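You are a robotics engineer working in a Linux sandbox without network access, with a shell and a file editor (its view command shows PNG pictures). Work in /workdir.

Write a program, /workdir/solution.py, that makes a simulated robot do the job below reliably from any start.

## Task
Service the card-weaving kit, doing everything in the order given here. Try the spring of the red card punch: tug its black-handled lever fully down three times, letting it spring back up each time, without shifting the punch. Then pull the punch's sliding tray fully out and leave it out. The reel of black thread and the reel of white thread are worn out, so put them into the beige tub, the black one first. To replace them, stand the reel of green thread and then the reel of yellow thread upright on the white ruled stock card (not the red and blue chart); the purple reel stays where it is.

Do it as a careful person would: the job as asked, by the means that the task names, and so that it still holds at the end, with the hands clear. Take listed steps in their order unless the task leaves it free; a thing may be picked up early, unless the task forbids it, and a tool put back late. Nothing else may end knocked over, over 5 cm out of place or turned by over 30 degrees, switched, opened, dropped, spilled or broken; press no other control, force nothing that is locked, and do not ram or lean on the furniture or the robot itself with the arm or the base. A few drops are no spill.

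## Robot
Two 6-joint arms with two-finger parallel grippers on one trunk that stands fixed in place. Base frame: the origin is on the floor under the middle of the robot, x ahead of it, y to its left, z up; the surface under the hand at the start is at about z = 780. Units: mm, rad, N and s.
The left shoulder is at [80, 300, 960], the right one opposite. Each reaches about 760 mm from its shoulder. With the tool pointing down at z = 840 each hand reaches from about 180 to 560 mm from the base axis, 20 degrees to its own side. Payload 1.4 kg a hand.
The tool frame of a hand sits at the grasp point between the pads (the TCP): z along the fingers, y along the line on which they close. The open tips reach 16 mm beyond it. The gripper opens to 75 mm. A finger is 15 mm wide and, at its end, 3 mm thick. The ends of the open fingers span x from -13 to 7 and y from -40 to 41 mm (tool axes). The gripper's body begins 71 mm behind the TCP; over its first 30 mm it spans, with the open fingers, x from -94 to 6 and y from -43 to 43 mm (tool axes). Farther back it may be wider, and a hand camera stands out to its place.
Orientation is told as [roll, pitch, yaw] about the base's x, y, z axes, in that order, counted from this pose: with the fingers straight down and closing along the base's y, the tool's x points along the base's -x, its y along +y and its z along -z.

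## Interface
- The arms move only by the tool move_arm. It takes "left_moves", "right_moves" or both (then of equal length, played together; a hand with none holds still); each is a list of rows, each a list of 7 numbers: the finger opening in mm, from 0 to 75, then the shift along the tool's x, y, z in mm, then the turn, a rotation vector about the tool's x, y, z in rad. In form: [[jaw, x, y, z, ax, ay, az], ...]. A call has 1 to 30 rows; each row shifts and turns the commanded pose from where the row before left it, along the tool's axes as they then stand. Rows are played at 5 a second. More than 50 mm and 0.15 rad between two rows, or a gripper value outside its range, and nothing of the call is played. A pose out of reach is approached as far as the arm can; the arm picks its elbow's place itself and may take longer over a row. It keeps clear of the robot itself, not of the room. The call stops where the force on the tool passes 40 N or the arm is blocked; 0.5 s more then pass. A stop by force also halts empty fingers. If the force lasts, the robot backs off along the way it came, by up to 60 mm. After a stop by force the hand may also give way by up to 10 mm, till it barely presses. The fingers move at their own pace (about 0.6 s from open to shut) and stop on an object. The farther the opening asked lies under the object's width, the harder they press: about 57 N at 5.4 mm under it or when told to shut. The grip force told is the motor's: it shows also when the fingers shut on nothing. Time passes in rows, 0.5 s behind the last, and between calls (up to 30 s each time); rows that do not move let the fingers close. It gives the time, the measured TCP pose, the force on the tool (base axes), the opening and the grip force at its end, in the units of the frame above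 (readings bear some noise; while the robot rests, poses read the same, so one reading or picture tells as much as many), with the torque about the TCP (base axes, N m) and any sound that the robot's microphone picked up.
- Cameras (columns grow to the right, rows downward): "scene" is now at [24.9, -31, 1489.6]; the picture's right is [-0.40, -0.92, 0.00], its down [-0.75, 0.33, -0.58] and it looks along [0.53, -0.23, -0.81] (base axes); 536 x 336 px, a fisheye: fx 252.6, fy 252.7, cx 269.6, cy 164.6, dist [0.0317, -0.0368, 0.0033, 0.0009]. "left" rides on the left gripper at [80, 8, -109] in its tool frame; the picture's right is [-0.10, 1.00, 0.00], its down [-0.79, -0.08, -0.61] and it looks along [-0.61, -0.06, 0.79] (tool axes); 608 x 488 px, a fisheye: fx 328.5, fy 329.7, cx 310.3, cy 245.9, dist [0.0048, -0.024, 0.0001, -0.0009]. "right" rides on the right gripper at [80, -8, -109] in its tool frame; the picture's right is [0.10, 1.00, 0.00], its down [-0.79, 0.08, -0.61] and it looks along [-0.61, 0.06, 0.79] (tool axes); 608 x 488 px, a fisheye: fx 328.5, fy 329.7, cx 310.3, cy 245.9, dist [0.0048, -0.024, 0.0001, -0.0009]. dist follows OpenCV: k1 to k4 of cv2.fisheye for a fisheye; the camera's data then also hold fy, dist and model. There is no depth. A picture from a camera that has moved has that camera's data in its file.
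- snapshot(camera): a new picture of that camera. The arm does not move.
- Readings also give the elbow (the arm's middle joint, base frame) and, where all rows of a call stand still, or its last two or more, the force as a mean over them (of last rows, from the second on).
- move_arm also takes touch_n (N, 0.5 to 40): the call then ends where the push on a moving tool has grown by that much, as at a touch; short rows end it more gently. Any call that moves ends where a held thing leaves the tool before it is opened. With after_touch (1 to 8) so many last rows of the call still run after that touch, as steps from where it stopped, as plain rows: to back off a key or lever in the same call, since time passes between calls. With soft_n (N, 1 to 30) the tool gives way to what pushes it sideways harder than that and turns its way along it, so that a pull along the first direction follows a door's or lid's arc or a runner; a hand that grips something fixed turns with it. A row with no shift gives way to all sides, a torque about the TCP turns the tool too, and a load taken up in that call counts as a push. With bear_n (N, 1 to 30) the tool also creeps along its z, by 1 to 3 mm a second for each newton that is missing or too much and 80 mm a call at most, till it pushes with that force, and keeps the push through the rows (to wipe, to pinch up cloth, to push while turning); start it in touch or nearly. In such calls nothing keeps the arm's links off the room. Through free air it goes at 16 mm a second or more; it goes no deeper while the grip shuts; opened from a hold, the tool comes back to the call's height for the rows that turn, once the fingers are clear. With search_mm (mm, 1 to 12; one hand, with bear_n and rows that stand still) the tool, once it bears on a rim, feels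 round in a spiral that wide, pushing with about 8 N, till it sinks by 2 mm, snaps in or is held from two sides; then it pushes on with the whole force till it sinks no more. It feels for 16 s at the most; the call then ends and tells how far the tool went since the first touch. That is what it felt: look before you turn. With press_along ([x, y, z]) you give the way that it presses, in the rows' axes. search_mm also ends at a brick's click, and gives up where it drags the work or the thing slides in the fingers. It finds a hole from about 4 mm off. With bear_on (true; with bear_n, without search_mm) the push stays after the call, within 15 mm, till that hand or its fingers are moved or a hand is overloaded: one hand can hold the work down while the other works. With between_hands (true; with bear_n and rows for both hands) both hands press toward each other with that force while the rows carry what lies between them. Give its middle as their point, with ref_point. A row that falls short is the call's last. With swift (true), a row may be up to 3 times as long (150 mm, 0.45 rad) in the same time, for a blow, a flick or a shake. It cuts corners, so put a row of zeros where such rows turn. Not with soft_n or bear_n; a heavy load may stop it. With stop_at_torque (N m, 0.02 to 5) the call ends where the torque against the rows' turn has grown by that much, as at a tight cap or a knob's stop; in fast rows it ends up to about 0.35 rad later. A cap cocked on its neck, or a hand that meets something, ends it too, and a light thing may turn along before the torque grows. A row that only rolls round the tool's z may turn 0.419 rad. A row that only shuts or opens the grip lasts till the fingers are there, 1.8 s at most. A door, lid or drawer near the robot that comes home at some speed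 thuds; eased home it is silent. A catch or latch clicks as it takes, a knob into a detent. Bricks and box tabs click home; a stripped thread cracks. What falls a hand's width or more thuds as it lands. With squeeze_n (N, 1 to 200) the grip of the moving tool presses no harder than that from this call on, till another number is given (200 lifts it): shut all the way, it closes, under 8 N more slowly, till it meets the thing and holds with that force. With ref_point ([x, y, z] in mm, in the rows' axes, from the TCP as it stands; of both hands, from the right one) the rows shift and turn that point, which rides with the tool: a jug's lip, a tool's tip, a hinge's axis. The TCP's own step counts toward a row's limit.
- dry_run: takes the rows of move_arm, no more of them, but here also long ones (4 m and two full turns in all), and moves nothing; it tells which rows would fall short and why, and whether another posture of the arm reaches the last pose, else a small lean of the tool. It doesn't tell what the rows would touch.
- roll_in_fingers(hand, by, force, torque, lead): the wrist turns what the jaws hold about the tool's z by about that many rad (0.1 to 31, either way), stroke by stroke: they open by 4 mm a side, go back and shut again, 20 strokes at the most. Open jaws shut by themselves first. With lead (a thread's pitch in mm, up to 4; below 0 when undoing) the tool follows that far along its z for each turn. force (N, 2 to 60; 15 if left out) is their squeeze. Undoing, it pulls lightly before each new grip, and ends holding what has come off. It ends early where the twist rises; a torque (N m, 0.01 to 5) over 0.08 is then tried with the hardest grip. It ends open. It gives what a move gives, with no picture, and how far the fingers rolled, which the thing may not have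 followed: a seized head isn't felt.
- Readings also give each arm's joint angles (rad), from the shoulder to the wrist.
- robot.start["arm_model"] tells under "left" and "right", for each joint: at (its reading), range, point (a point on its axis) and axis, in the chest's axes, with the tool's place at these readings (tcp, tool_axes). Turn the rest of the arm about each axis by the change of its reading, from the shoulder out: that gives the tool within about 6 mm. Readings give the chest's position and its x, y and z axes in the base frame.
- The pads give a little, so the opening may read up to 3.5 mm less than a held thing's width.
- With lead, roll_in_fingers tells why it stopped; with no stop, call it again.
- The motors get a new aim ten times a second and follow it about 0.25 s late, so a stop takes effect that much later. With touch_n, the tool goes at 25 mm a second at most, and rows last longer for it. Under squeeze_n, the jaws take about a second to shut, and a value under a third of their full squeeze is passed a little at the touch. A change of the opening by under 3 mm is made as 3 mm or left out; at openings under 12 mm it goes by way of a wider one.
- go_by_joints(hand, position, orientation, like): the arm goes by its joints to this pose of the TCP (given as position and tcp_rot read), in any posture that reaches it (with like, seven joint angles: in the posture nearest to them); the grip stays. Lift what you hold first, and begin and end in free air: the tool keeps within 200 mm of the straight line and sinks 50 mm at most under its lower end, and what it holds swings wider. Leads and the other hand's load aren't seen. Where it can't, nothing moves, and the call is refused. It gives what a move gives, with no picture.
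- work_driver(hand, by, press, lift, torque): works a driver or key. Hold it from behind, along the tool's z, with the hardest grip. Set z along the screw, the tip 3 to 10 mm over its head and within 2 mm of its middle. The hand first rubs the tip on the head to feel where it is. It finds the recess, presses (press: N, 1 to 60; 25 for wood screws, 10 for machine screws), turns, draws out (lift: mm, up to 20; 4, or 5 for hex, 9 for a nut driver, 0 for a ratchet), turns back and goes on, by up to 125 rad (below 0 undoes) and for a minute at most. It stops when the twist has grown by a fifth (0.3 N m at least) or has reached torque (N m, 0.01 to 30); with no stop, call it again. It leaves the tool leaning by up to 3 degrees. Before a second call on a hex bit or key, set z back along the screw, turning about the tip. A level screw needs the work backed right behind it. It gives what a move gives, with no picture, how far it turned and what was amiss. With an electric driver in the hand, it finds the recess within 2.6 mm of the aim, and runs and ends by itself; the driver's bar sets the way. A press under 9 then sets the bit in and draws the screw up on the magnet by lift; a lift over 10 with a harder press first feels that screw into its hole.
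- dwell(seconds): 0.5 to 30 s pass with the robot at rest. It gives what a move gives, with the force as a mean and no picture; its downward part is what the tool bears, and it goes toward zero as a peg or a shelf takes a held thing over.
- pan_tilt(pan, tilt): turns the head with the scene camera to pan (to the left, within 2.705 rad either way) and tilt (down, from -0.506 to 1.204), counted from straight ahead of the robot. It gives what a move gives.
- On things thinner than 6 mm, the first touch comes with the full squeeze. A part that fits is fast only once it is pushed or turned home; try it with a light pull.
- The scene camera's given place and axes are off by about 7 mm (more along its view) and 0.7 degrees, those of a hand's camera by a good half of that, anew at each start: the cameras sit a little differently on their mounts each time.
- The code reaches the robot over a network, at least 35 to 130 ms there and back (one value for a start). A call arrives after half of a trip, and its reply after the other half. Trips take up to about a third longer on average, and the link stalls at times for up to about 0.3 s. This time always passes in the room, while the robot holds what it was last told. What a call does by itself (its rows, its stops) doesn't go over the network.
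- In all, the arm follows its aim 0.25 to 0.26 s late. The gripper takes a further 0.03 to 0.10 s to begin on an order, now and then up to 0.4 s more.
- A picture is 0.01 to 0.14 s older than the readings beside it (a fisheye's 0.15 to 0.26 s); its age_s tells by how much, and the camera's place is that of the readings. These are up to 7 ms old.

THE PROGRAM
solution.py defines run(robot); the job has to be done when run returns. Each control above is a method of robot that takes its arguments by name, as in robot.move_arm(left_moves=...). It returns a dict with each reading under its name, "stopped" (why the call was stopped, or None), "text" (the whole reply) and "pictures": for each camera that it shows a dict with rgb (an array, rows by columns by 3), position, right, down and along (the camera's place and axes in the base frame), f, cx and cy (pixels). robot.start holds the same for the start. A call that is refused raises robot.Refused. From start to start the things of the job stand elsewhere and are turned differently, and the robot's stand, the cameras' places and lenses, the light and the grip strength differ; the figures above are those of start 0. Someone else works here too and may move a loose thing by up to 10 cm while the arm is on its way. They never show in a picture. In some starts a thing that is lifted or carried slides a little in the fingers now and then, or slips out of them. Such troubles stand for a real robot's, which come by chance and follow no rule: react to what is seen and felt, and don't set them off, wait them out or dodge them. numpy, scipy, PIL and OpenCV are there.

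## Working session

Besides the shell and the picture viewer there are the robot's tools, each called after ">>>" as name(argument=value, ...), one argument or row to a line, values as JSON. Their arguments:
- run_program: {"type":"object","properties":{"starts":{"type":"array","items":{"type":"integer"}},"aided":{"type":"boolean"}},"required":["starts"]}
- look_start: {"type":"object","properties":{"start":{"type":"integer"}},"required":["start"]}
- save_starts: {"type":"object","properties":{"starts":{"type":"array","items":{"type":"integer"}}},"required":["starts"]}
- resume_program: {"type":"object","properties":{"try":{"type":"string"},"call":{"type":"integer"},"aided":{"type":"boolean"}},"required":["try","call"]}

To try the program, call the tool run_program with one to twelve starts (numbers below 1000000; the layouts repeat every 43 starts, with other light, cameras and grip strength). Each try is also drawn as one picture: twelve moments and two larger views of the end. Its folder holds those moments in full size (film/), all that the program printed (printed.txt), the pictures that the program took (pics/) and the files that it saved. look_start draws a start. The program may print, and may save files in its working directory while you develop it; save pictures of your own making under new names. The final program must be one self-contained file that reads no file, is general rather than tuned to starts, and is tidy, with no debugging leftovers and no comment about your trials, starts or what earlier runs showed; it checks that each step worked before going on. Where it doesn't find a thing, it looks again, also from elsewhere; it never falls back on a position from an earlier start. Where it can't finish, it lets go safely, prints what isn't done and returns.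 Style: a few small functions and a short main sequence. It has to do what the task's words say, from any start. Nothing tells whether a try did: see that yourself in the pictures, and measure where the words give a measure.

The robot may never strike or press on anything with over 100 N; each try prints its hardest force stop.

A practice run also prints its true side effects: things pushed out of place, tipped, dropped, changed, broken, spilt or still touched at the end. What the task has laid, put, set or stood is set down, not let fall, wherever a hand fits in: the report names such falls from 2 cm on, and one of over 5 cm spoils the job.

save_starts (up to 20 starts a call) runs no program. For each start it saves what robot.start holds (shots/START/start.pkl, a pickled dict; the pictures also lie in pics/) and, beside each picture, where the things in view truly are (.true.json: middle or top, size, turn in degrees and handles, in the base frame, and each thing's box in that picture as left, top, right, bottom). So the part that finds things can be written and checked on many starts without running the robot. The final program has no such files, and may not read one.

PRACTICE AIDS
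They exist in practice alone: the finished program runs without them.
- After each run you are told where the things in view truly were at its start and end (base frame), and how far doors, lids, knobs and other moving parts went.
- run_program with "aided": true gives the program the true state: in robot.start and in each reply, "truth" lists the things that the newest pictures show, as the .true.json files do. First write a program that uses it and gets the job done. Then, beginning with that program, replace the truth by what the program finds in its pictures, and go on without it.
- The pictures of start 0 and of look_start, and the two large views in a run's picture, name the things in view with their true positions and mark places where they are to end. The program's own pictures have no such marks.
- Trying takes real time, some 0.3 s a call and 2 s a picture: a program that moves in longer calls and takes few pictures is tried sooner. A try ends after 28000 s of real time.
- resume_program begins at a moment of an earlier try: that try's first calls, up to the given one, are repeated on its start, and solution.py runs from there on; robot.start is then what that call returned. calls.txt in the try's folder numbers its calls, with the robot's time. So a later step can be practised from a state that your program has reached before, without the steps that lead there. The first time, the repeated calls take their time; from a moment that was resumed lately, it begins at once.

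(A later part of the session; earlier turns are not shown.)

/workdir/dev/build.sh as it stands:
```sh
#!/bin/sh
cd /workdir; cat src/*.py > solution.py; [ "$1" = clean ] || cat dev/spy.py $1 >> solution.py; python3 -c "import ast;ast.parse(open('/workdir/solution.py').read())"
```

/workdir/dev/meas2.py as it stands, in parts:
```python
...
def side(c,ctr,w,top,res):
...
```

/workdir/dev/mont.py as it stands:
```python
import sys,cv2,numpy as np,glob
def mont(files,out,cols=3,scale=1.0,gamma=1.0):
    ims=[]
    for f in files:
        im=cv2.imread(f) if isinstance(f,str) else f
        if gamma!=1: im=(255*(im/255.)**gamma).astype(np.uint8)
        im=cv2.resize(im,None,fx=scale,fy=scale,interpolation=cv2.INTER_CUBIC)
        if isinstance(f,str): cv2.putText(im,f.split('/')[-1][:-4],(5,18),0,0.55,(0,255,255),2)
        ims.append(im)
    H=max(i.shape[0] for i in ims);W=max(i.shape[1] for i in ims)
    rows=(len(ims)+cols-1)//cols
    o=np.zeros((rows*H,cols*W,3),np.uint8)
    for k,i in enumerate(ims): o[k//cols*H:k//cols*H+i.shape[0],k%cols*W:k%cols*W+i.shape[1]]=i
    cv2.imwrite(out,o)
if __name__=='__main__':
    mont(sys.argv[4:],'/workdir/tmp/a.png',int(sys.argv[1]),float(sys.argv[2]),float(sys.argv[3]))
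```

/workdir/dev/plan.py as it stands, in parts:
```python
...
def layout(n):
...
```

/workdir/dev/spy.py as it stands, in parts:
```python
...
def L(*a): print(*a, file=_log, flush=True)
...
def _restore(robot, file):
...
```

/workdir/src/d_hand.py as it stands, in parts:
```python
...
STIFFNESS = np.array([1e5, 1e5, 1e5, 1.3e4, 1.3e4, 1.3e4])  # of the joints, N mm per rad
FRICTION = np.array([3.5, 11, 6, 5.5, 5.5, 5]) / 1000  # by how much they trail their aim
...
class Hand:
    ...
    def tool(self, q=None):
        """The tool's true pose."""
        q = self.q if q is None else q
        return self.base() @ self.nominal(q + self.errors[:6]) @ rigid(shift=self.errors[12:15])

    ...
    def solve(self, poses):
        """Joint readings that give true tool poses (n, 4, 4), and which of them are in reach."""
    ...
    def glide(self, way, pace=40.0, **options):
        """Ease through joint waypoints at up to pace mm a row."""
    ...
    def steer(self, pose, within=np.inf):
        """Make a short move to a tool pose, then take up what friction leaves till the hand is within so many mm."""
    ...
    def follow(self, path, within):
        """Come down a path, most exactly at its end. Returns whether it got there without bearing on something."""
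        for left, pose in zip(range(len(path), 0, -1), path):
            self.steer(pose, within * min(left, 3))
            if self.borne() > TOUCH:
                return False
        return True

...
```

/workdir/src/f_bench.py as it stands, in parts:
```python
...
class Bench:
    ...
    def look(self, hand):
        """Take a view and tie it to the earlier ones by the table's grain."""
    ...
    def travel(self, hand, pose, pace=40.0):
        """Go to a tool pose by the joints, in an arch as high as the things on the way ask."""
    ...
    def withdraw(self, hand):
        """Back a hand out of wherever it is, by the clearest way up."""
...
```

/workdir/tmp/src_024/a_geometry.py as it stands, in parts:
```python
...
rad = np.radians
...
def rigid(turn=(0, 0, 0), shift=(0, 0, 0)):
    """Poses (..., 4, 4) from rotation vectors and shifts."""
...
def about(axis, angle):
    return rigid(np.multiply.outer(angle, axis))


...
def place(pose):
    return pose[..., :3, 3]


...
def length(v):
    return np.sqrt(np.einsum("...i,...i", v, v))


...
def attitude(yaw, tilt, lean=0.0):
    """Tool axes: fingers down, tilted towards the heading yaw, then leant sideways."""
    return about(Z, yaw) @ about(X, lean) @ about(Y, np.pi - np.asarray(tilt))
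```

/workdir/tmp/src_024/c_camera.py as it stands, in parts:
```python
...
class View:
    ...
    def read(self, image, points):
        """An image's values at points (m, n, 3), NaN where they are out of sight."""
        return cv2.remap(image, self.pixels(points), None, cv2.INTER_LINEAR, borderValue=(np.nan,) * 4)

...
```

```bash
cd /workdir && cat src/c_camera.py src/e_find.py; cat dev/spy.py dev/last.sh; cat tmp/x.py
```

```text
# ---------------------------------------------------------------- pictures

# Ranges of log brightness, log red/green, log blue/green and log roughness, each counted from the table's.
COLOURS = {
    "smooth": [(-9, 9), (-9, 9), (-9, 9), (-9, -0.75)],
    "white": [(0.55, 3), (-0.22, -0.06), (0.04, 0.26)],
    "grey": [(-0.35, 3), (-0.22, -0.08), (0.06, 0.26)],
    "pale": [(-0.1, 3), (-0.22, 0.02), (-0.04, 0.26)],
    "beige": [(-0.25, 0.9), (-0.2, -0.06), (-0.08, 0.16)],
    "black": [(-4, -0.7), (-0.25, 0.3), (0.0, 0.35)],
    "red": [(-1, 0.8), (0.3, 0.8), (-0.1, 0.25)],
    "green": [(-1.6, 0.6), (-1.2, -0.45), (-0.8, -0.15)],
    "yellow": [(-1, 1), (-0.15, 0.25), (-2.2, -0.8)],
    "purple": [(-1.3, 0.4), (0.12, 0.5), (0.5, 1.3)],
}


def blur(image, width):
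    return cv2.GaussianBlur(image, (0, 0), width)


def camera_pose(picture):
    axes = np.transpose([picture["right"], picture["down"], picture["along"]])
    return rigid(Rotation.from_matrix(axes).as_rotvec(), picture["position"])


class View:
    """A picture with its fisheye lens and its camera's pose."""

    def __init__(self, picture):
        self.rgb, self.pose = np.ascontiguousarray(picture["rgb"]), camera_pose(picture)
        self.focal = np.array([picture["f"], picture.get("fy", picture["f"])], np.float32)
        self.centre = np.array([picture["cx"], picture["cy"]], np.float32)
        self.dist = [float(k) for k in picture.get("dist", (0, 0, 0, 0))]
        self.free, self.depth = np.ones(self.rgb.shape[:2], np.uint8), None

    def pixels(self, points, pose=None):
        """Where points show; far outside the picture if they lie beyond the lens's field."""
        pose = (self.pose if pose is None else pose).astype(np.float32)
        p = (np.asarray(points, np.float32) - place(pose)) @ pose[:3, :3]
        off = np.hypot(p[..., 0], p[..., 1]) + 1e-6
        angle = np.arctan2(off, p[..., 2])
        (k1, k2, k3, k4), a = self.dist, angle * angle
        bent = np.where(angle < 1.0, angle * (1 + a * (k1 + a * (k2 + a * (k3 + a * k4)))), 9)
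        return p[..., :2] * (bent / off)[..., None] * self.focal + self.centre

    def read(self, image, points):
        """An image's values at points (m, n, 3), NaN where they are out of sight."""
        return cv2.remap(image, self.pixels(points), None, cv2.INTER_LINEAR, borderValue=(np.nan,) * 4)

    def paint(self, image, points, value, margin):
        """Fill the outline of a convex body in an image."""
        uv = self.pixels(points)
        uv = uv[length(uv - self.centre) < 2 * self.focal[0]]
        if len(uv) > 2:
            hull = cv2.convexHull(np.round(uv).astype(np.int32))
            cv2.fillConvexPoly(image, hull, value)
            cv2.polylines(image, [hull], True, value, 2 * margin + 1)

    def behind(self, things):
        """A copy of the view that knows how far one can see past the given things."""
        view = copy.copy(self)
        view.depth = np.full(self.free.shape, 1e4, np.float32)
        pieces = [carry(pose, piece) for name, pose in things.items() for piece in PIECES.get(name, ())]
        depths = [length(piece.mean(0) - place(self.pose)) for piece in pieces]
        for index in np.argsort(depths)[::-1]:
            self.paint(view.depth, pieces[index], depths[index] + 5, 1)
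        return view

    def find_tones(self, reach):
        """Take the colours relative to the table's; reach is the distance up to which the view is trusted."""
        logs = np.log(self.rgb.astype(np.float32) + 6)
        grey = logs.mean(2)
        rough = np.log(blur(np.abs(blur(grey, 1.2) - blur(grey, 3)), 2.5) + 0.002)
        tones = np.dstack([grey, logs[..., 0] - logs[..., 1], logs[..., 2] - logs[..., 1], rough])
        tones[self.free == 0] = np.nan
        middle, steps = place(self.pose) + reach / 2 * self.pose[:3, 2], np.linspace(-reach, reach, 80)
        table = self.read(tones, grid(middle[0] + steps, middle[1] + steps, [TABLE])[None])[0]
        self.tones, self.range, self.matches = tones - np.nanmedian(table, 0), reach, {}

    def match(self, colour):
        """How well each pixel fits a colour, from 0 to 1."""
        if colour not in self.matches:
            low, high = np.float32(COLOURS[colour]).T
            tones, margins = self.tones[..., :len(low)], np.float32([0.25, 0.05, 0.07, 0.35])[:len(low)]
            beyond = np.maximum(low - tones, tones - high) / margins
            self.matches[colour] = np.clip(1 - beyond.max(2), 0, 1)
        return self.matches[colour]

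    def find_grain(self):
        """Features of the table's grain, found in a plan view: places, descriptors and camera rays."""
        middle = place(self.pose) + 150 * self.pose[:3, 2]
        steps = np.arange(-320.0, 320)
        plane = grid(middle[0] + steps, middle[1] + steps, [TABLE]).reshape(640, 640, 3)
        grey = np.log(self.rgb.mean(2, dtype=np.float32) + 8)
        seen = self.read(self.free.astype(np.float32), plane) == 1
        seen &= length(plane - place(self.pose)) < 2.8 * (self.pose[2, 3] - TABLE)
        plan = np.nan_to_num(self.read(grey, plane), nan=float(grey.mean()))
        plan = np.clip(128 + 400 * (plan - blur(plan, 12)), 0, 255).astype(np.uint8)
        sift = cv2.SIFT_create(1500, contrastThreshold=0.03, edgeThreshold=20, enable_precise_upscale=True)
        keys = sift.detect(plan, cv2.erode(seen.astype(np.uint8), np.ones((9, 9))))
        keys = [cv2.KeyPoint(*k.pt, k.size, 0, 0, k.octave) for k in {k.pt: k for k in keys}.values()]
        keys, self.marks = sift.compute(plan, keys)
        self.spots = np.array([plane[0, 0] + (k.pt[1], k.pt[0], 0) for k in keys]).reshape(-1, 3)
        self.rays = (self.spots - place(self.pose)) @ self.pose[:3, :3]


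def shared_grain(a, b):
    """Camera rays of up to 40 spots of the table that two views share."""
    if min(len(a.spots), len(b.spots)) < 20:
        return None
    near = (length(a.spots[:, None, :2] - b.spots[None, :, :2]) < 60).astype(np.uint8)
    found = cv2.BFMatcher().knnMatch(a.marks, b.marks, 2, mask=near)
    pairs = np.array([(m[0].queryIdx, m[0].trainIdx) for m in found
                      if len(m) == 2 and m[0].distance < 0.8 * m[1].distance])
    if len(pairs) < 25:
        return None
    _, fits = cv2.findHomography(a.spots[pairs[:, 0], :2], b.spots[pairs[:, 1], :2], cv2.RANSAC, 1.5)
    if fits is None or fits.sum() < 25:
        return None
    pairs = pairs[fits[:, 0] > 0]
    pairs = pairs[::len(pairs) // 40 + 1]
    return a.rays[pairs[:, 0]], b.rays[pairs[:, 1]]


def on_table(pose, rays):
    rays = rays @ pose[:3, :3].T
    return place(pose) + rays * (TABLE - pose[2, 3]) / rays[:, 2:]


def find_fingertip(views, expected):
    """The pixel of an open fingertip: the top of what stays dark in all the views."""
    corner = np.round(expected).astype(int) - 25
    crops = [v.rgb[corner[1]:corner[1] + 60, corner[0]:corner[0] + 50].mean(2) for v in views]
    grey = cv2.resize(np.percentile(crops, 70, axis=0), None, fx=4, fy=4, interpolation=cv2.INTER_CUBIC)
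    dark = grey < (np.percentile(grey, 4) + np.median(grey[:60])) / 2
    _, labels, stats, _ = cv2.connectedComponentsWithStats(dark.astype(np.uint8))
    rows, columns = np.nonzero(labels == 1 + stats[1:, cv2.CC_STAT_AREA].argmax())
    return corner + (np.array([columns[rows < rows.min() + 8].mean(), rows.min()]) + 0.5) / 4 - 0.5


# ---------------------------------------------------------------- finding things

def outline(half_x, half_y, z, count=5):
    """Points along a rectangle's edges and their outward directions."""
    along = np.linspace(-0.9, 0.9, count)
    points = np.vstack([grid([-1, 1], along, [1]), grid(along, [-1, 1], [1])])
    return points * (half_x, half_y, z), np.trunc(points) * (1, 1, 0)


def rings(*sizes, count=12):
    """Points on circles (radius, z) and their outward directions."""
    return np.vstack([ring(*size, count) for size in sizes]), np.tile(ring(1, 0, count), (len(sizes), 1))


def reel_pattern(colour, flange="white"):
    ends = np.repeat([Z, -Z], 8, 0)
    face, out = rings((9, REEL_HALF), (9, -REEL_HALF), count=8)
    return [(flange, face, ends), ("brighter", face - 8.2 * out, ends, face - 1.5 * out),
            (colour, *rings((12.3, -12), (12.3, 0), (12.3, 12))),
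            ("brighter", np.vstack([face + 6.5 * out, face - 7 * out]), np.vstack([ends, ends]),
             np.vstack([face + 3.5 * out, face - 4 * out]))]


def vessel_pattern(colour, rim, height, *walls):
    lip, out = rings((rim, height), count=48)
    wall, facing = rings(*walls)
    return [(colour, wall - 3 * facing, 0.5 * Z - facing), ("not " + colour, (lip + 6 * out)[::2], -out[::2]),
            (colour, wall, facing + 0.3 * Z), ("rim", lip + 2 * out, Z, lip - 1.5 * out)]


def tub_pattern():
    wall, facing = rings((57, 68), (54, 45))
    smooth = ("smooth", np.vstack([wall - 3 * facing, wall]), np.vstack([0.5 * Z - facing, facing - 0.1 * Z]))
    return vessel_pattern("beige", 62, 95, (60, 85), (57, 62)) + [smooth]


def card_pattern():
    edge, out = outline(63.5, 38, 0)
    return [("white", grid([-45, 0, 45], [-22, 22], [0]), Z), ("not white", edge + 10 * out, Z),
            ("white", edge - 8 * out, Z), ("brighter", edge + 2 * out, Z, edge - 2 * out)]


def punch_pattern():
    bed, out = outline(75, 55, 15)
    bed, top = bed - 75 * X, outline(71, 52, 60)[0] + 75 * X
    free = out[:, 0] < 1
    return [("red", np.vstack([grid([-125, -50], [-35, 35], [15]), grid([25, 80], [-35, 35], [60])]), Z),
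            ("not red", np.vstack([bed + 18 * out, top + 18 * out])[np.r_[free, out[:, 0] > -1]], Z),
            ("red", np.vstack([(bed - 3 * out)[free], top - 3 * out]), Z),
            ("not red", (bed + 2 * out)[free], -out[free] + 0.4 * Z),
            ("not red", (bed + 2 * out - 15 * Z)[free], out[free] + 0.4 * Z),
            ("black", TAB + grid([-3], [-12, 0, 12], [-8, 0, 8]), Z - X)]


# Terms: (what is expected, at which points, facing which way[, points to compare them with]).
PATTERNS = {
    "punch": punch_pattern(),
    "lever": [("black", grid(np.linspace(-184, -128, 6), [-14, -7, 0, 7, 14], [0]), -X),
              ("not black", grid([-184, -172, -160], [-24, -21, 21, 24], [0]), -X)],
    "tray": [("black", grid([-3], [-13, 0, 13], [-9, 0, 10]), Z - X), ("red", grid([-3], [-26, 26], [-9, 0]), Z - X)],
    "tub": tub_pattern(),
    "dish": vessel_pattern("grey", 47.5, 33, (46, 28), (43, 20)),
    "card": card_pattern(),
    **{name: reel_pattern("grey" if name == "white" else name) for name in REELS},
    **{"shaded " + name: reel_pattern("pale" if name == "white" else name, "pale") for name in REELS},
}


def contrast(kind, outer, inner):
    """How clearly pairs of tones (poses, pairs, 4) show a bright inner side, or a rim that runs along the pairs."""
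    if kind == "brighter":
        return np.tanh(2 * np.maximum(inner - outer, 0)[..., 0])
    across, along = (length((inner - other) * (6, 15, 15, 0)) for other in (outer, np.roll(inner, 1, 1)))
    return np.tanh(np.maximum(across - 2 * along, 0))


def agreement(views, poses, kind, points, facing, others=None):
    """How well the views bear out one term of a pattern at each pose, from 0 to 1."""
    total, seen = np.full(len(poses), 0.02), np.full(len(poses), 0.08)
    facing, size = np.broadcast_to(facing, points.shape), length(points).max()
    for view in views:
        offset = place(view.pose) - place(poses)
        near = np.flatnonzero((length(offset) < 2 * view.range) & (size - offset @ view.pose[:3, 2] > 0.6 * length(offset)))
        for part in np.array_split(near, len(near) // 8000 + 1) if len(near) else ():
            eye, here = np.einsum("na,nab->nb", offset[part], poses[part, :3, :3]), carry(poses[part], points)
            if others is None:
                value = view.read(view.match(kind.split()[-1]), here)
                value = 1 - value if kind.startswith("not") else value
            else:
                value = contrast(kind, view.read(view.tones, here), view.read(view.tones, carry(poses[part], others)))
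            distance = length(eye[:, None] - points)
            weight = (eye @ facing.T - (points * facing).sum(1) > 0.25 * distance) & np.isfinite(value)
            if view.depth is not None:
                weight &= distance < view.read(view.depth, here)
            weight = weight / (0.5 + np.square(np.square(distance / view.range)))
            total[part] += (weight * np.nan_to_num(value)).mean(1)
            seen[part] += weight.mean(1)
    return total / seen


def rate(name, views, poses):
    """The poses that best fit a thing's pattern, best first, and their scores; poor ones drop out term by term."""
    terms = np.zeros((len(poses), 0))
    for term in PATTERNS[name]:
        terms = np.c_[terms, agreement(views, poses, *term)]
        scores = np.exp(np.log(terms + 0.1).mean(1)) - 0.1
        best = np.argsort(-scores)[:max(300, len(poses) // 6)]
        poses, terms, scores = poses[best], terms[best], scores[best]
    return poses, np.minimum(scores, terms.min(1) + 0.3)


def best(name, views, poses):
    poses, scores = rate(name, views, poses)
    return poses[0], scores[0]


def fit(name, views, poses, turn, shift):
    """The best pose near the given ones, and its score; turn and shift are the first steps about the base's axes."""
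    dice = np.random.default_rng(0)
    for size in 0.7 ** np.arange(7):
        poses = rate(name, views, poses)[0][:int(40 * size) + 6]
        seeds, steps = poses[np.arange(200) % len(poses)], size * dice.normal(size=(2, 200, 3))
        poses = np.vstack([poses, rigid(steps[0] * turn, place(seeds) + steps[1] * shift) @ rigid(shift=-place(seeds)) @ seeds])
    pose, score = best(name, views, poses)
    mistaken = name in REELS and any(best(other, views, pose[None])[1] > score + 0.01 for other in REELS)
    return pose, 0.0 if mistaken else score


# ---- development logging
import sys, time, pickle, traceback
np.set_printoptions(precision=1, suppress=True, linewidth=200)
_log = open('log.txt', 'w'); _S = dict(n=0, bench=None, pics=0, clock=0)
def L(*a): print(*a, file=_log, flush=True)
def _att(p, h):
    yaw = bearing(p[:3, 1]) - np.pi / 2; q = np.linalg.inv(about(Z, yaw)) @ p
    return f"{place(p)} y{np.degrees(wrap(yaw - h.heading(place(p)))):.0f} t{np.degrees(np.arctan2(-p[2,0], -p[2,2])):.0f} l{np.degrees(np.arcsin(p[2,1])):.0f}"
def _where():
    f = sys._getframe(2); names = []
    while f:
        n = f.f_code.co_name
        if n == 'run': break
        if n not in ('play', 'glide', 'call', 'retry', '<lambda>', 'wrapper'): names.append(n)
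        f = f.f_back
    return '>'.join(names[::-1])
def _truth(r, h, q):
    out = ''
    for t in r.get('truth', ()):
        old = _S.setdefault('seen', {}).setdefault(t['name'], t['centre'])
        if t['name'] in ('waste tub', 'bead dish', 'card punch', 'pasteboard stock card') and length(np.subtract(old, t['centre'])) > 1.5:
            out += f" MOVED {t['name']} {np.subtract(t['centre'], old)}"; _S['seen'][t['name']] = t['centre']
    reels = [t for t in r.get('truth', ()) if t['name'] == 'thread spool']
    if h.held and reels:
        est = h.tool(q) @ h.load; t = min(reels, key=lambda t: length(t['centre'] - place(est) + _S.get('gauge', 0)))
        if _S.get('heldname') != (h.held, id(h.load)): _S['heldname'] = (h.held, id(h.load)); _S['gauge'] = (place(est) - t['centre']) * (1, 1, 0)
        out += f" in hand {(t['centre'] + _S['gauge'] - place(est)) @ h.tool(q)[:3, :3]} tilt {t.get('tilt')}/{np.degrees(np.arccos(min(1, abs(est[2, 2])))):.0f} foot {t['foot_top_z'][0]:.0f}"
    return out
class _Spy:
    def __init__(s, robot): s._r = robot; s.start = robot.start; s.Refused = robot.Refused
    def __getattr__(s, name):
        def call(**k):
            r = getattr(s._r, name)(**k); _S['n'] += 1
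            b = _S['bench']
            if name == 'snapshot':
                _S['pics'] += 1; L(f"#{_S['n']} picture {_S['pics']} {k['camera']} {_where()}")
                if 'truth' in r: _S.setdefault('truths', {})[_S['n']] = r['truth']
            elif name == 'move_arm' and b:
                side = 'left' if 'left_moves' in k else 'right'; h = _S['hands'][side]; _S['clock'] = r['clock']
                q = np.array(r[side + '_joint angles'])[JOINTS] + h.slack
                L(f"#{_S['n']} {r['clock']:.0f}s {_where()} {side[0]} n{len(k[side + '_moves'])} {_att(h.tool(q), h)} F{np.array(r[side + '_wrist_force'])} w{r[side + '_gripper_width']} g{r[side + '_grip_force']}"
                  + (f" STOP {r['stopped']}" if r['stopped'] else '') + ''.join(' |' + l for l in r['text'].split('\n') if 'sound' in l.lower() or 'heard' in l.lower()) + _truth(r, h, q))
                if 'truth' in r: _S.setdefault('truths', {})[_S['n']] = r['truth']
            return r
        return call
def _patch(owner, name, after):
    old = getattr(owner, name) if isinstance(owner, type) else owner[name]
    def wrapper(*a, **k):
        t = time.process_time(); r = old(*a, **k); after(r, time.process_time() - t, *a, **k); return r
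    setattr(owner, name, wrapper) if isinstance(owner, type) else owner.__setitem__(name, wrapper)
def _init(r, t, b, robot): _S['bench'] = b; _S['hands'] = {h.side: h for h in b.hands}
_patch(Bench, '__init__', _init)
def _fit(r, t, name, views, poses, *a):
    b = _S['bench']; old = b.things.get(name)
    L(f"   fit {name} v{len(views)} n{len(poses)} {place(r[0])} yaw{np.degrees(bearing(r[0][:3,0])):.0f} up{r[0][2,2]:.2f} s{r[1]:.2f}" + (f" moved {place(r[0]) - place(old)}" if old is not None else '') + f" {t:.1f}s")
_patch(globals(), 'fit', _fit)
for _n in ('plan_lever', 'plan_tray', 'plan_pick', 'plan_put'):
    _patch(globals(), _n, lambda r, t, *a, _n=_n, **k: L(f"   {_n} {[x for x in a if isinstance(x, str)]} {r[0].side} {_att(r[1][0], r[0])} .. {_att(r[1][3], r[0])} .. {_att(r[1][-1], r[0])} {t:.1f}s"))
def _look(r, t, b, hand):
    r.log = dict(n=_S['n'], things=dict(b.things), tool=hand.tool(), load=hand.load, held=hand.held, pose=r.pose.copy())
    L(f"   view {len(b.views) - 1} ties {sum(x[0] is r for x in b.ties)} {t:.1f}s")
_patch(Bench, 'look', _look)
_patch(Bench, 'update', lambda r, t, b, name, *a, **k: L(f"   update {name} {r}") if name in ('lever', 'tray') else 0)
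def _play(r, t, h, path, **k):
    _S.setdefault('plays', []).append(dict(n=_S['n'], side=h.side, aim=h.aim.copy(), q=h.q - h.slack, F=h.told('wrist_force'), T=h.told('torque'), where=_where()))
    L(f"      lag {1000 * (h.aim - h.q + h.slack)} T{h.told('torque') * 10}") if _S.get('verbose') and 'survey' not in _where() else 0
_patch(Hand, 'play', _play); _S['verbose'] = 0
def _dump(name):
    b = _S['bench']; index = {id(v): i for i, v in enumerate(b.views)}
    views = [{**{k: x for k, x in v.__dict__.items() if k not in ('hand', 'tones', 'matches')}, 'side': v.hand.side} for v in b.views]
    for v in views: v['rgb'] = cv2.imencode('.png', v['rgb'])[1]; v['free'] = cv2.imencode('.png', v['free'])[1]
    hands = {s: {k: x for k, x in h.__dict__.items() if k not in ('robot', 'reading')} for s, h in _S['hands'].items()}
    rest = {k: x for k, x in b.__dict__.items() if k not in ('robot', 'views', 'ties', 'hands', 'working')}
    pickle.dump(dict(start=_S['start'], views=views, things=b.things, plays=_S.get('plays'), truths=_S.get('truths'), n=_S['n'], rest=rest, hands=hands,
                     sides=[h.side for h in b.hands], working=b.working and b.working.side,
                     ties=[(index[id(a)], index[id(c)], r, s) for a, c, r, s in b.ties]), open(name, 'wb'))
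def _restore(robot, file):
    d = pickle.load(open(file, 'rb')); now = robot.start; robot.start = _S['start'] = d['start']; b = Bench(robot); H = _S['hands']
    for s, h in H.items(): h.__dict__.update(d['hands'][s]); h.reading = now
    b.__dict__.update(d['rest']); b.hands = [H[s] for s in d['sides']]; b.working = H.get(d['working']); _S['n'] = d['n']
    for x in d['views']:
        v = View.__new__(View); v.__dict__.update(x); v.hand = H[x['side']]
        v.rgb = cv2.imdecode(x['rgb'], 1); v.free = cv2.imdecode(x['free'], 0); v.find_tones(300); b.views.append(v)
    b.ties = [(b.views[a], b.views[c], r, s) for a, c, r, s in d['ties']]
    return b
def _mark(r, t, *a, **k):
    if _S.get('marks'): _dump(f"state{_S['n']}.pkl"); L(f"== state {_S['n']}")
_patch(Bench, 'explore', _mark); _patch(globals(), 'retry', _mark)
_run = run
def run(robot):
    t = time.process_time(); _S['start'] = robot.start
    try:
        _run(_Spy(robot))
    except Exception:
        print(traceback.format_exc()[-400:]); L(traceback.format_exc())
    print(f"calls {_S['n']} pictures {_S['pics']} cpu {time.process_time() - t:.0f}")
    _dump('bench.pkl')
#!/bin/sh
# compact log of the newest run, continuation lines joined
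cat $(ls -d /workdir/runs/${1:-*} | tail -1)/log.txt | grep -v "File\|\^" | sed 's/_run>//; s/tug_lever>//; s/ T\[.*//' | awk '/^      /{sub(/^ +/," "); printf "%s",$0; next}{printf "\n%s",$0}' | tr -s ' ' | cut -c1-230
_S['verbose']=1
def ang(h): return [x['now'] for x in h.reading.get('truth',()) if 'lever' in x['name']]
def _run(robot):
    b = _restore(robot, '/workdir/runs/025_start24/state59.pkl'); b.tugs=0
    for pace,grip in ((12,18),(30,18),(6,18)):
        h, path = b.approach("lever", lambda: plan_lever(b)); h.follow(path[1:4], 2.5); h.grip(0,grip)
        arc=path[3:-1]; qs=h.solve(arc)[0]; way=[]
        for k in range(1,10):
            inward,_,up=(b.things["lever"] @ about(Y,-PULLS[k]))[:3,:3].T
            f=slanted(h,arc[k],-(5.5+0.5*np.degrees(PULLS[k]))*up,inward); way.append(qs[k]+h.levers(qs[k])@f/STIFFNESS); L(k,f@-up,f@inward,(way[-1]-qs[k])*1000)
        try:
            h.glide(way,pace); L('angle',np.degrees(lever_angle(b,h)),ang(h))
            h.glide(way[::-1]+[qs[1]],12)
        except Failed as e: L(e,ang(h)); h.aim=h.q
        h.grip(64); b.withdraw(h)
```

```bash
cd /workdir && cat dev/plan.py | head -60; cat dev/lib.py | head -60; ls runs | tail -12; ls runs/025_start24 | head -30
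```

```text
exec(open('/workdir/dev/lib.py').read())
def layout(n):
    D=Data(); D.truth=[]
    src=[json.load(open(f))['things'] for f in glob.glob(f'/workdir/shots/{n}/pics/*.true.json')]
    for f in glob.glob(f'/workdir/runs/00[78]_start{n}/data.pkl'): src.append(pickle.load(open(f,'rb'))['truth'])
    for ts in src:
        for t in ts:
            if not any(u['name']==t['name'] and length(np.subtract(u['centre'],t['centre']))<5 for u in D.truth): D.truth.append(t)
    by=lambda n:[t for t in D.truth if t['name']==n]; T={}
    t=by('card punch lever')[0]; yaw=np.arctan2(t['axis'][0],-t['axis'][1])
    T['punch']=rigid(shift=[*t['pivot'][:2],TABLE])@about(Z,yaw)@rigid(shift=-120*X)
    for nm,k in (('waste tub','tub'),('pasteboard stock card','card')):
        if by(nm): t=by(nm)[0]; T[k]=rigid(Z*rad(t['yaw'] if k=='card' else 0),[*t['centre'][:2],TABLE])
    T['dish']=T['punch']@rigid(shift=[-40,-230,0]); D.T=T; D.reels=[np.array([*t['centre'][:2],np.mean(t['foot_top_z'])]) for t in by('thread spool')]
    b=Bench(FakeRobot(pickle.load(open(f'/workdir/shots/{n}/start.pkl','rb'))))
    b.things=truth_things(D,'none')
    return b
def gap(t,p,b,table=True): return gaps(t,p,b)[0 if table else 1:].min(0)
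def att(p,h):
    yaw=bearing(p[:3,1])-np.pi/2; q=np.linalg.inv(about(Z,yaw))@p
    return f"{h.side[0]} y{np.degrees(wrap(yaw-h.heading(place(p)))):.0f} t{np.degrees(np.arctan2(-p[2,0],-p[2,2])):.0f} l{np.degrees(np.arcsin(p[2,1])):.0f}"
if __name__=='__main__':
  for n in map(int,sys.argv[1:]):
    b=layout(n); out=f'{n}: '; t0=time.time()
    try:
        h,p,j=plan_lever(b); out+=f"lever {att(p[3],h)}>{att(p[-2],h)[-7:-3]} c{gap(without(b.things,'lever'),p,hand_balls(j)).min():.0f} | "
        h,p,j=plan_tray(b); out+=f"tray {att(p[3],h)}>{att(p[-2],h)[-7:-3]} c{gap(without(b.things,'tray'),p,hand_balls(j)).min():.0f} | "
        b.pulled=120; b.note('punch',b.things['punch'])
        for name,goal in (('black','tub'),('white','tub'),('green','card'),('yellow','card')):
            if name not in b.things or goal not in b.things: out+=f'{name} ? | '; continue
            h,p,j=plan_pick(b,name,goal); out+=f"{name} {att(p[-1],h)} c{gap(without(b.things,name),p,hand_balls(j)).min():.0f} "
            h.load=np.linalg.inv(p[-1])@b.things.pop(name)
            h,p,j=plan_put(b,h,goal); r=p[-1]@h.load; j=RELEASE_JAW[goal]; out+=f"> {att(p[-1],h)} c{gap(b.things,p,hand_balls(j)).min():.0f}/{gap(b.things,p@h.load,REEL_BALLS,False).min():.0f} a{np.degrees(np.arccos(min(1,abs(r[2,2])))):.0f} s{(about(Z,-h.heading(place(b.things[goal])))[:2,:2]@place(r-b.things[goal])[:2]).round()} h{carry(r,REEL_BALLS[:,:3])[:,2].min()-b.floor(place(r)):.0f} | "
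            b.things[name]=r; h.load=None; b.binned|={name} if goal=='tub' else set()
    except Failed as e: out+=f'FAILED {e}'
    print(out,f'{time.time()-t0:.0f}s',flush=True)
import sys, pickle, glob, time, json, os
sys.path.insert(0,'/workdir/dev')
from mont import mont
def source(*names):
    return ''.join(open(f).read() for f in sorted(glob.glob('/workdir/src/*.py')) if not names or os.path.basename(f)[0] in names)
exec(source()); from scipy.optimize import least_squares
np.set_printoptions(precision=2, suppress=True, linewidth=170)
class FakeRobot:
    def __init__(s,start): s.start=start
class Data: pass
def load(folder):
    d=pickle.load(open(folder+'/data.pkl','rb')); D=Data(); D.raw=d
    D.robot=FakeRobot(d['start'])
    D.hands={s:Hand(D.robot,s) for s in ('right','left')}
    for s,h in D.hands.items(): h.errors=d['hands'][s]['errors']; h.tips=d['hands'][s]['tips']
    def mk(x):
        v=View.__new__(View); v.__dict__.update(x)
        if x['side']!='scene': v.hand=D.hands[x['side']]
        return v
    D.views=[mk(x) for x in d['views']]; D.scene=[mk(x) for x in d['scene']]
    D.ties=[(D.views[a],D.views[b],r,s) for a,b,r,s in d['ties']]
    D.truth=list(d['truth'])
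    n=int(folder.split('start')[-1])
    for f in glob.glob(f'/workdir/shots/{n}/pics/*.true.json'):
        for t in json.load(open(f))['things']:
            if not any(u['name']==t['name'] and length(np.subtract(u['centre'],t['centre']))<5 for u in D.truth): D.truth.append(t)
    T={}
    by=lambda n:[t for t in D.truth if t['name']==n]
    t=by('card punch lever')[0]
    yaw=np.arctan2(t['axis'][0],-t['axis'][1])
    T['punch']=rigid(shift=[*t['pivot'][:2],TABLE])@about(Z,yaw)@rigid(shift=-120*X)
    for n,k in (('waste tub','tub'),('bead dish','dish'),('pasteboard stock card','card')):
        if by(n): t=by(n)[0]; T[k]=rigid(Z*rad(t['yaw'] if k=='card' else 0),[*t['centre'][:2],TABLE])
    T.setdefault('dish',T['punch']@rigid(shift=[-40,-230,0]))
    D.T=T; D.reels=[np.array([*t['centre'][:2],np.mean(t['foot_top_z'])]) for t in by('thread spool')]
    return D
def dots(v,pts,im,col,s=1):
    for u in v.pixels(np.asarray(pts,float)):
        if abs(u).max()<2000: cv2.circle(im,tuple(np.round((u+.5)*s*16-8).astype(int)),10,col,-1,cv2.LINE_AA,4)
def truth_things(D,f):
    G=pickle.load(open(f+'/gauge.pkl','rb')) if os.path.exists(f+'/gauge.pkl') else np.eye(4)
    T={k:G@p for k,p in D.T.items()}; R=carry(G,np.array(D.reels)); loc=carry(np.linalg.inv(T['punch']),R)
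    rest=sorted([i for i in range(len(R)) if loc[i,2]<23 and length(loc[i,:2]-[-150,-530])>5],key=lambda i:-loc[i,1])
    for i,c in enumerate(R):
        name=('black' if loc[i,1]>-230 else 'white') if loc[i,2]>23 else 'purple' if i not in rest else ['green','yellow'][rest.index(i)]
        T[name]=rigid(shift=c)
    T['lever']=T['punch']@lever_frame(0); T['tray']=T['punch']@rigid(shift=TAB)
    return T
def bench(folder):
    d=pickle.load(open(folder+'/bench.pkl','rb')); b=Bench(FakeRobot(d['start'])); b.raw=d
    H={h.side:h for h in b.hands}
    for s,h in H.items(): h.errors=d['hands'][s]['errors']; h.tips=d['hands'][s]['tips']
    for x in d['views']:
        v=View.__new__(View); v.__dict__.update(x); v.hand=H[x['side']]
        v.rgb=cv2.imdecode(x['rgb'],1); v.free=cv2.imdecode(x['free'],0); v.find_tones(300); b.views.append(v)
    b.ties=[(b.views[a],b.views[c],r,s) for a,c,r,s in d['ties']]; b.things=d['things']; b.H=H
    return b
COLS=[(0,255,0),(0,0,255),(255,255,0),(255,0,255),(0,255,255),(255,128,0)]
def draw(v,things,s=1.0,gamma=0.7,crop=None,terms=None):
    im=(255*(v.rgb[...,::-1]/255.)**gamma).astype(np.uint8); im=cv2.resize(im,None,fx=s,fy=s,interpolation=cv2.INTER_CUBIC)
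023_start2
024_start24
024_start5
025_start1
025_start24
025_start4
025_start5
026_start24
027_start24
028_start24
029_start24
030_start24
bench.pkl
calls.txt
film
film.png
log.txt
pics
printed.txt
solution.py
state156.pkl
state59.pkl
```

```bash
cd /workdir && cat > tmp/r1.py <<'E'
exec(open('/workdir/dev/plan.py').read().split("if __name__")[0])
P=rad(np.arange(0,33,4))
for n in range(33):
    b=layout(n); rest=b.things['lever']; out=[]
    for h in b.hands:
        for roll in (-1,1):
            ok=[]
            for sw in range(-45,46,15):
                arc=rest@about(Y,-P)@rigid(shift=-176*X)@about(Z,rad(sw))@attitude(0,np.pi/2)@about(Z,roll*np.pi/2)@rigid(shift=3*X)
                path=np.vstack([arc[:1]@rigid(shift=-60*Z),arc])
                q,r=h.solve(path)
                if r.all():
                    m=np.minimum(q-h.limits[:,0],h.limits[:,1]-q).min()
                    ok.append(f"{sw}({m:.2f})")
            if ok: out.append(f"{h.side[0]}{roll:+d}: "+' '.join(ok))
    print(n, [int(length((place(rest@rigid(shift=-181*X))-h.points[0])[:2])) for h in b.hands], ' | '.join(out))
E
python3 tmp/r1.py
```

```text
0 [659, 602] r-1: 15(0.09) 30(0.50) 45(0.43) | r+1: 15(0.06) 30(0.12) 45(0.14) | l-1: -45(0.28) -30(0.25) -15(0.21) 0(0.10) | l+1: -45(0.26) -30(0.29) -15(0.37) 0(0.50)
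1 [715, 510] r-1: 45(0.03) | l-1: -45(0.25) -30(0.13) -15(0.05) 0(0.02) 15(0.07) | l+1: -45(0.06) -30(0.01) -15(0.03) 0(0.11) 15(0.25) 30(0.42) 45(0.15)
2 [728, 631] l-1: -45(0.36) -30(0.33) -15(0.29) 0(0.21) 15(0.08) | l+1: -45(0.36) -30(0.36) -15(0.42) 0(0.42)
3 [648, 536] r-1: 15(0.09) 30(0.51) 45(0.41) | r+1: 30(0.05) 45(0.07) | l-1: -45(0.20) -30(0.12) -15(0.10) 0(0.14) | l+1: -45(0.07) -30(0.09) -15(0.16) 0(0.29) 15(0.48) 30(0.19)
4 [511, 903] r-1: -15(0.38) 0(0.31) 15(0.14) 30(0.03) | r+1: 0(0.03) 15(0.02) 30(0.02) 45(0.07)
5 [701, 648] r-1: 45(0.26) | r+1: 15(0.00) 30(0.14) 45(0.13) | l-1: -45(0.29) -30(0.27) -15(0.23) 0(0.14) 15(0.00) | l+1: -45(0.40) -30(0.42) -15(0.48)
6 [757, 618] l-1: -45(0.43) -30(0.40) -15(0.35) 0(0.28) 15(0.17) | l+1: -45(0.35) -30(0.33) -15(0.36) 0(0.44) 15(0.30)
7 [687, 583] r-1: 30(0.13) 45(0.48) | r+1: 15(0.00) 30(0.07) 45(0.09) | l-1: -45(0.35) -30(0.27) -15(0.24) 0(0.18) 15(0.04) | l+1: -45(0.22) -30(0.22) -15(0.29) 0(0.40) 15(0.49)
8 [687, 583] r-1: 30(0.12) 45(0.48) | r+1: 15(0.00) 30(0.07) 45(0.09) | l-1: -45(0.35) -30(0.27) -15(0.24) 0(0.18) 15(0.04) | l+1: -45(0.22) -30(0.22) -15(0.29) 0(0.40) 15(0.49)
9 [659, 602] r-1: 15(0.09) 30(0.50) 45(0.43) | r+1: 15(0.06) 30(0.12) 45(0.14) | l-1: -45(0.28) -30(0.25) -15(0.21) 0(0.10) | l+1: -45(0.26) -30(0.29) -15(0.37) 0(0.50)
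10 [701, 648] r-1: 45(0.26) | r+1: 15(0.01) 30(0.14) 45(0.14) | l-1: -45(0.29) -30(0.27) -15(0.23) 0(0.14) 15(0.00) | l+1: -45(0.40) -30(0.42) -15(0.48)
11 [728, 631] l-1: -45(0.36) -30(0.33) -15(0.29) 0(0.21) 15(0.08) | l+1: -45(0.36) -30(0.36) -15(0.42) 0(0.42)
12 [701, 648] r-1: 45(0.26) | r+1: 15(0.01) 30(0.14) 45(0.13) | l-1: -45(0.29) -30(0.27) -15(0.23) 0(0.14) 15(0.00) | l+1: -45(0.40) -30(0.42) -15(0.48)
13 [701, 648] r-1: 45(0.26) | r+1: 15(0.01) 30(0.14) 45(0.14) | l-1: -45(0.29) -30(0.27) -15(0.23) 0(0.14) 15(0.00) | l+1: -45(0.40) -30(0.42) -15(0.48)
14 [659, 602] r-1: 15(0.09) 30(0.50) 45(0.43) | r+1: 15(0.06) 30(0.12) 45(0.14) | l-1: -45(0.28) -30(0.25) -15(0.21) 0(0.10) | l+1: -45(0.26) -30(0.29) -15(0.37) 0(0.50)
15 [648, 536] r-1: 15(0.09) 30(0.51) 45(0.41) | r+1: 30(0.04) 45(0.07) | l-1: -45(0.20) -30(0.12) -15(0.10) 0(0.14) | l+1: -45(0.07) -30(0.09) -15(0.16) 0(0.29) 15(0.48) 30(0.19)
16 [728, 631] l-1: -45(0.36) -30(0.33) -15(0.29) 0(0.21) 15(0.08) | l+1: -45(0.36) -30(0.36) -15(0.42) 0(0.42)
17 [786, 553] l-1: -45(0.45) -30(0.32) -15(0.22) 0(0.16) 15(0.17) 30(0.17) | l+1: -45(0.19) -30(0.17) -15(0.15) 0(0.20) 15(0.29) 30(0.43) 45(0.29)
18 [728, 631] l-1: -45(0.36) -30(0.33) -15(0.29) 0(0.21) 15(0.08) | l+1: -45(0.36) -30(0.36) -15(0.42) 0(0.42)
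19 [719, 453] l-1: -45(0.21) -30(0.04) | l+1: 15(0.03) 30(0.21) 45(0.19)
20 [770, 679] l-1: -30(0.13) -15(0.27) 0(0.20) | l+1: -45(0.33) -30(0.31) -15(0.08)
21 [728, 631] l-1: -45(0.36) -30(0.33) -15(0.29) 0(0.21) 15(0.08) | l+1: -45(0.36) -30(0.36) -15(0.42) 0(0.42)
22 [757, 618] l-1: -45(0.43) -30(0.40) -15(0.35) 0(0.28) 15(0.17) | l+1: -45(0.35) -30(0.33) -15(0.36) 0(0.44) 15(0.30)
23 [728, 631] l-1: -45(0.36) -30(0.33) -15(0.29) 0(0.21) 15(0.08) | l+1: -45(0.36) -30(0.36) -15(0.42) 0(0.42)
24 [744, 694] l-1: -15(0.04) | l+1: -45(0.19) -30(0.05)
25 [728, 631] l-1: -45(0.36) -30(0.33) -15(0.29) 0(0.21) 15(0.08) | l+1: -45(0.36) -30(0.36) -15(0.42) 0(0.42)
26 [728, 631] l-1: -45(0.36) -30(0.33) -15(0.29) 0(0.21) 15(0.08) | l+1: -45(0.37) -30(0.37) -15(0.42) 0(0.42)
27 [718, 569] r+1: 30(0.03) 45(0.05) | l-1: -45(0.36) -30(0.27) -15(0.21) 0(0.21) 15(0.13) | l+1: -45(0.20) -30(0.18) -15(0.22) 0(0.31) 15(0.46) 30(0.28)
28 [786, 553] l-1: -45(0.45) -30(0.32) -15(0.22) 0(0.16) 15(0.17) 30(0.17) | l+1: -45(0.19) -30(0.17) -15(0.15) 0(0.19) 15(0.29) 30(0.43) 45(0.29)
29 [687, 583] r-1: 30(0.12) 45(0.48) | r+1: 15(0.00) 30(0.07) 45(0.09) | l-1: -45(0.35) -30(0.27) -15(0.24) 0(0.18) 15(0.04) | l+1: -45(0.22) -30(0.22) -15(0.29) 0(0.40) 15(0.49)
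30 [728, 631] l-1: -45(0.36) -30(0.33) -15(0.29) 0(0.21) 15(0.08) | l+1: -45(0.36) -30(0.36) -15(0.42) 0(0.42)
31 [687, 583] r-1: 30(0.12) 45(0.48) | r+1: 15(0.00) 30(0.07) 45(0.09) | l-1: -45(0.35) -30(0.27) -15(0.24) 0(0.18) 15(0.04) | l+1: -45(0.22) -30(0.22) -15(0.29) 0(0.40) 15(0.49)
32 [687, 583] r-1: 30(0.12) 45(0.48) | r+1: 15(0.00) 30(0.07) 45(0.09) | l-1: -45(0.35) -30(0.27) -15(0.24) 0(0.18) 15(0.04) | l+1: -45(0.22) -30(0.23) -15(0.29) 0(0.40) 15(0.49)
```

```bash
cd /workdir && cp -r src tmp/src_side && cat > tmp/x.py <<'E'
_S['verbose']=1
def ang(h): return [x['now'] for x in h.reading.get('truth',()) if 'lever' in x['name']]
def haul(self, pose, direction, force, point):
    q, at = self.solve(pose[None])[0][0], rigid(shift=point)
    levers = place((self.tool(q + 1e-4 * np.eye(6)) - self.tool(q)) @ at) @ direction / 1e-4
    lead = q - self.q + levers * force / STIFFNESS + FRICTION * np.tanh((q - self.q) / 0.01)
    self.glide([self.q + lead], 12)
    return place((pose - self.tool()) @ at) @ direction / (levers ** 2 / STIFFNESS).sum()
def langle(b,h):
    x,_,z=place(np.linalg.inv(b.things['lever'])@h.tool()); return np.arctan2(-z,-x)
def _run(robot):
    b = _restore(robot, '/workdir/runs/025_start24/state59.pkl'); b.tugs=0
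    h=_S['hands']['left']; rest=b.things['lever']
    for roll,sw in ((-1,-17),(1,-40)):
        grip=rest@rigid(shift=-176*X)@about(Z,rad(sw))@attitude(0,np.pi/2)@about(Z,roll*np.pi/2)@rigid(shift=3*X)
        path=grip@rigid(shift=np.outer([-66,-44,-22,0],Z)); L(h.solve(path))
        b.travel(h,path[0]); h.grip(60); h.steer(path[0],5); b.look(h)
        h.follow(path[1:],2.5); L('grip',h.grip(0,60), ang(h))
        force=3.
        try:
            for k in range(12):
                a=langle(b,h); frame=rest@about(Y,-a)
                point=place(np.linalg.inv(h.tool())@frame@rigid(shift=-330*X))
                goal=rest@about(Y,-rad(4))@np.linalg.inv(rest)@h.tool()
                lack=haul(h,goal,-frame[:3,2],force,point)
                L(f'force {force:.1f} lack {lack:.1f} angle {np.degrees(langle(b,h)):.1f}',ang(h))
                force=min(force+1+np.clip(lack,-1,1),13)
            b.look(h)
            back=rest@about(Y,-rad(np.array([24,16,8])))@np.linalg.inv(rest)@grip
            h.glide(h.solve(back)[0],12); L(ang(h)); h.grip(64); L(ang(h))
            h.glide(h.solve((back[-1]@rigid(shift=-60*Z))[None])[0],12); L(ang(h))
        except Failed as e: L(e,ang(h)); h.aim=h.q; h.grip(64); b.withdraw(h)
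E
dev/build.sh tmp/x.py
```

```text
(no output)
```

>>> resume_program(
  try="025_start24",
  call=59,
  aided=true,
)

```text
start 24: the program ran to its end; ended at 100 s after 8 calls; force stops 0; side effects: punch lever is still touched; picture: runs/031_start24/film.png
truly, at the start (base frame, mm): card punch lever middle [767.0, 60.0, 932.0], turned to -0.0 degrees (shut 0.0, open 36.0); card punch tray middle [759.0, 60.0, 801.0], slid to 0.0 (shut 0.0, open 120.0); thread spool middle [690.0, -154.0, 805.0], turned -90.0 degrees; waste tub middle [700.0, -418.0, 828.0], turned -2.0 degrees; thread spool middle [690.0, -186.0, 805.0], turned -90.0 degrees; thread spool middle [501.0, 82.0, 801.0], turned 134.0 degrees; pasteboard stock card middle [543.0, -139.0, 780.0], turned 140.0 degrees; thread spool middle [516.0, -355.0, 801.0], turned -166.0 degrees; ink pad middle [570.0, 450.0, 788.0], turned -90.0 degrees; thread spool middle [580.0, -470.0, 801.0], turned -90.0 degrees; sponge middle [700.0, 300.0, 796.0]; bead dish middle [690.0, -170.0, 796.0], turned -90.0 degrees; rubber stamp middle [730.0, 470.0, 819.0], turned -90.0 degrees; threading chart middle [833.0, -280.0, 780.0], its own corners [[777.0, -190.0, 780.0], [771.0, -365.0, 780.0], [889.0, -370.0, 780.0], [895.0, -194.0, 780.0]], 100% lying open
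truly, at the end (base frame, mm): card punch lever middle [767.0, 60.0, 932.0], turned to 0.4 degrees (shut 0.0, open 36.0); card punch tray middle [759.0, 60.0, 801.0], slid to 0.0 (shut 0.0, open 120.0); thread spool middle [690.0, -154.0, 805.0], turned -90.0 degrees; waste tub middle [700.0, -418.0, 828.0], turned -2.0 degrees; thread spool middle [690.0, -186.0, 805.0], turned -90.0 degrees; thread spool middle [501.0, 82.0, 801.0], turned 134.0 degrees; pasteboard stock card middle [543.0, -139.0, 780.0], turned 140.0 degrees; thread spool middle [516.0, -355.0, 801.0], turned -166.0 degrees; card punch middle [730.0, 60.0, 827.0], turned -90.0 degrees; card punch ram middle [829.0, 60.0, 839.0], slid to 0.1 (shut 0.0, open 10.0); bead dish middle [690.0, -170.0, 796.0], turned -90.0 degrees; sponge middle [700.0, 300.0, 796.0]; lace bobbin bag middle [879.0, -133.0, 789.0], turned -90.0 degrees; pliers middle [942.0, 253.0, 788.0], turned 10.0 degrees; thread spool middle [580.0, -470.0, 801.0], turned -90.0 degrees; drop spindle middle [970.0, -121.0, 796.0], turned -13.0 degrees
truly, parts that move: card punch lever turns from 0 (shut) to 36 (open) degrees: -0 at the start, -0 to 0.6 on the way, 0.4 at the end; card punch tray slides from 0 (shut) to 120 (open) mm: 0 at the start, 0 to 0 on the way, 0 at the end; card punch ram slides from 0 (shut) to 10 (open) mm: -0 at the start, -0 to 0.2 on the way, 0.1 at the end
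); r = old(*a, **k); after(r, time.process_time() - t, *a, **k); return r
                                 ~~~^^^^^^^^^
  File "solution.py", line 412, in play
    raise Failed(f"the {self.side} arm stopped: {self.reading['stopped']}")
<run_path>.Failed: the left arm stopped: stopped in row 16 (left hand): the arm was blocked (hand on something outside); the commanded pose is now the measured one

calls 67 pictures 1 cpu 1
```

```bash
cd /workdir && dev/last.sh
```

```text
(array([[0.3, 0.9, 0.8, 0.6, 1.5, 1.7], [0.3, 1. , 0.7, 0.6, 1.5, 1.7], [0.3, 1.1, 0.5, 0.7, 1.5, 1.7], [0.3, 1.4, 0.5, 0.9, 1.5, 1.7]]), array([ True, True, False, False]))
#60 88s travel l n15 [ 675.8 72.6 1022.7] y109 t-17 l-49 F[-0.8 0.6 1.7] w75.0 g0.0 lag [ 2.9 1.8 16.4 -21.4 -2.4 3.1]
#61 90s grip l n5 [ 677.8 74.6 1021.7] y109 t-17 l-50 F[-3.2 1.4 0.3] w61.2 g0.0 lag [ 2.9 1.8 6.4 -4.4 2.6 1.1]
#62 91s steer l n3 [ 676.7 71.3 1022.2] y109 t-17 l-50 F[-0.1 -0.7 1.3] w61.2 g0.1 lag [ 1.2 5.6 10.8 -6.9 -1.8 2.3]
#64 picture 1 left look>view
 view 16 ties 5 0.6s
#65 94s follow>steer l n5 [ 693. 66. 1002.1] y109 t-17 l-50 F[-9.6 4. -0.9] w61.2 g0.2 lag [ 2.5 6.8 -1.3 2.8 -3. 4. ]
#66 96s follow>steer l n5 [706.5 58.1 978.3] y109 t-17 l-48 F[11.6 -1.3 1.2] w61.2 g0.1 lag [ 1.6 -6.7 24.7 -7. -1.2 1.3]
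#67 100s follow>steer l n16 [730.6 55.2 940.2] y113 t-21 l-51 F[ 6. -1.3 1.5] w61.4 g2.2 STOP stopped in row 16 (left hand): the arm was blocked (hand on something outside); the commanded pose is now the measured one
Traceback (most recent call last):
<run_path>.Failed: the left arm stopped: stopped in row 16 (left hand): the arm was blocked (hand on something outside); the commanded pose is now the measured one
```

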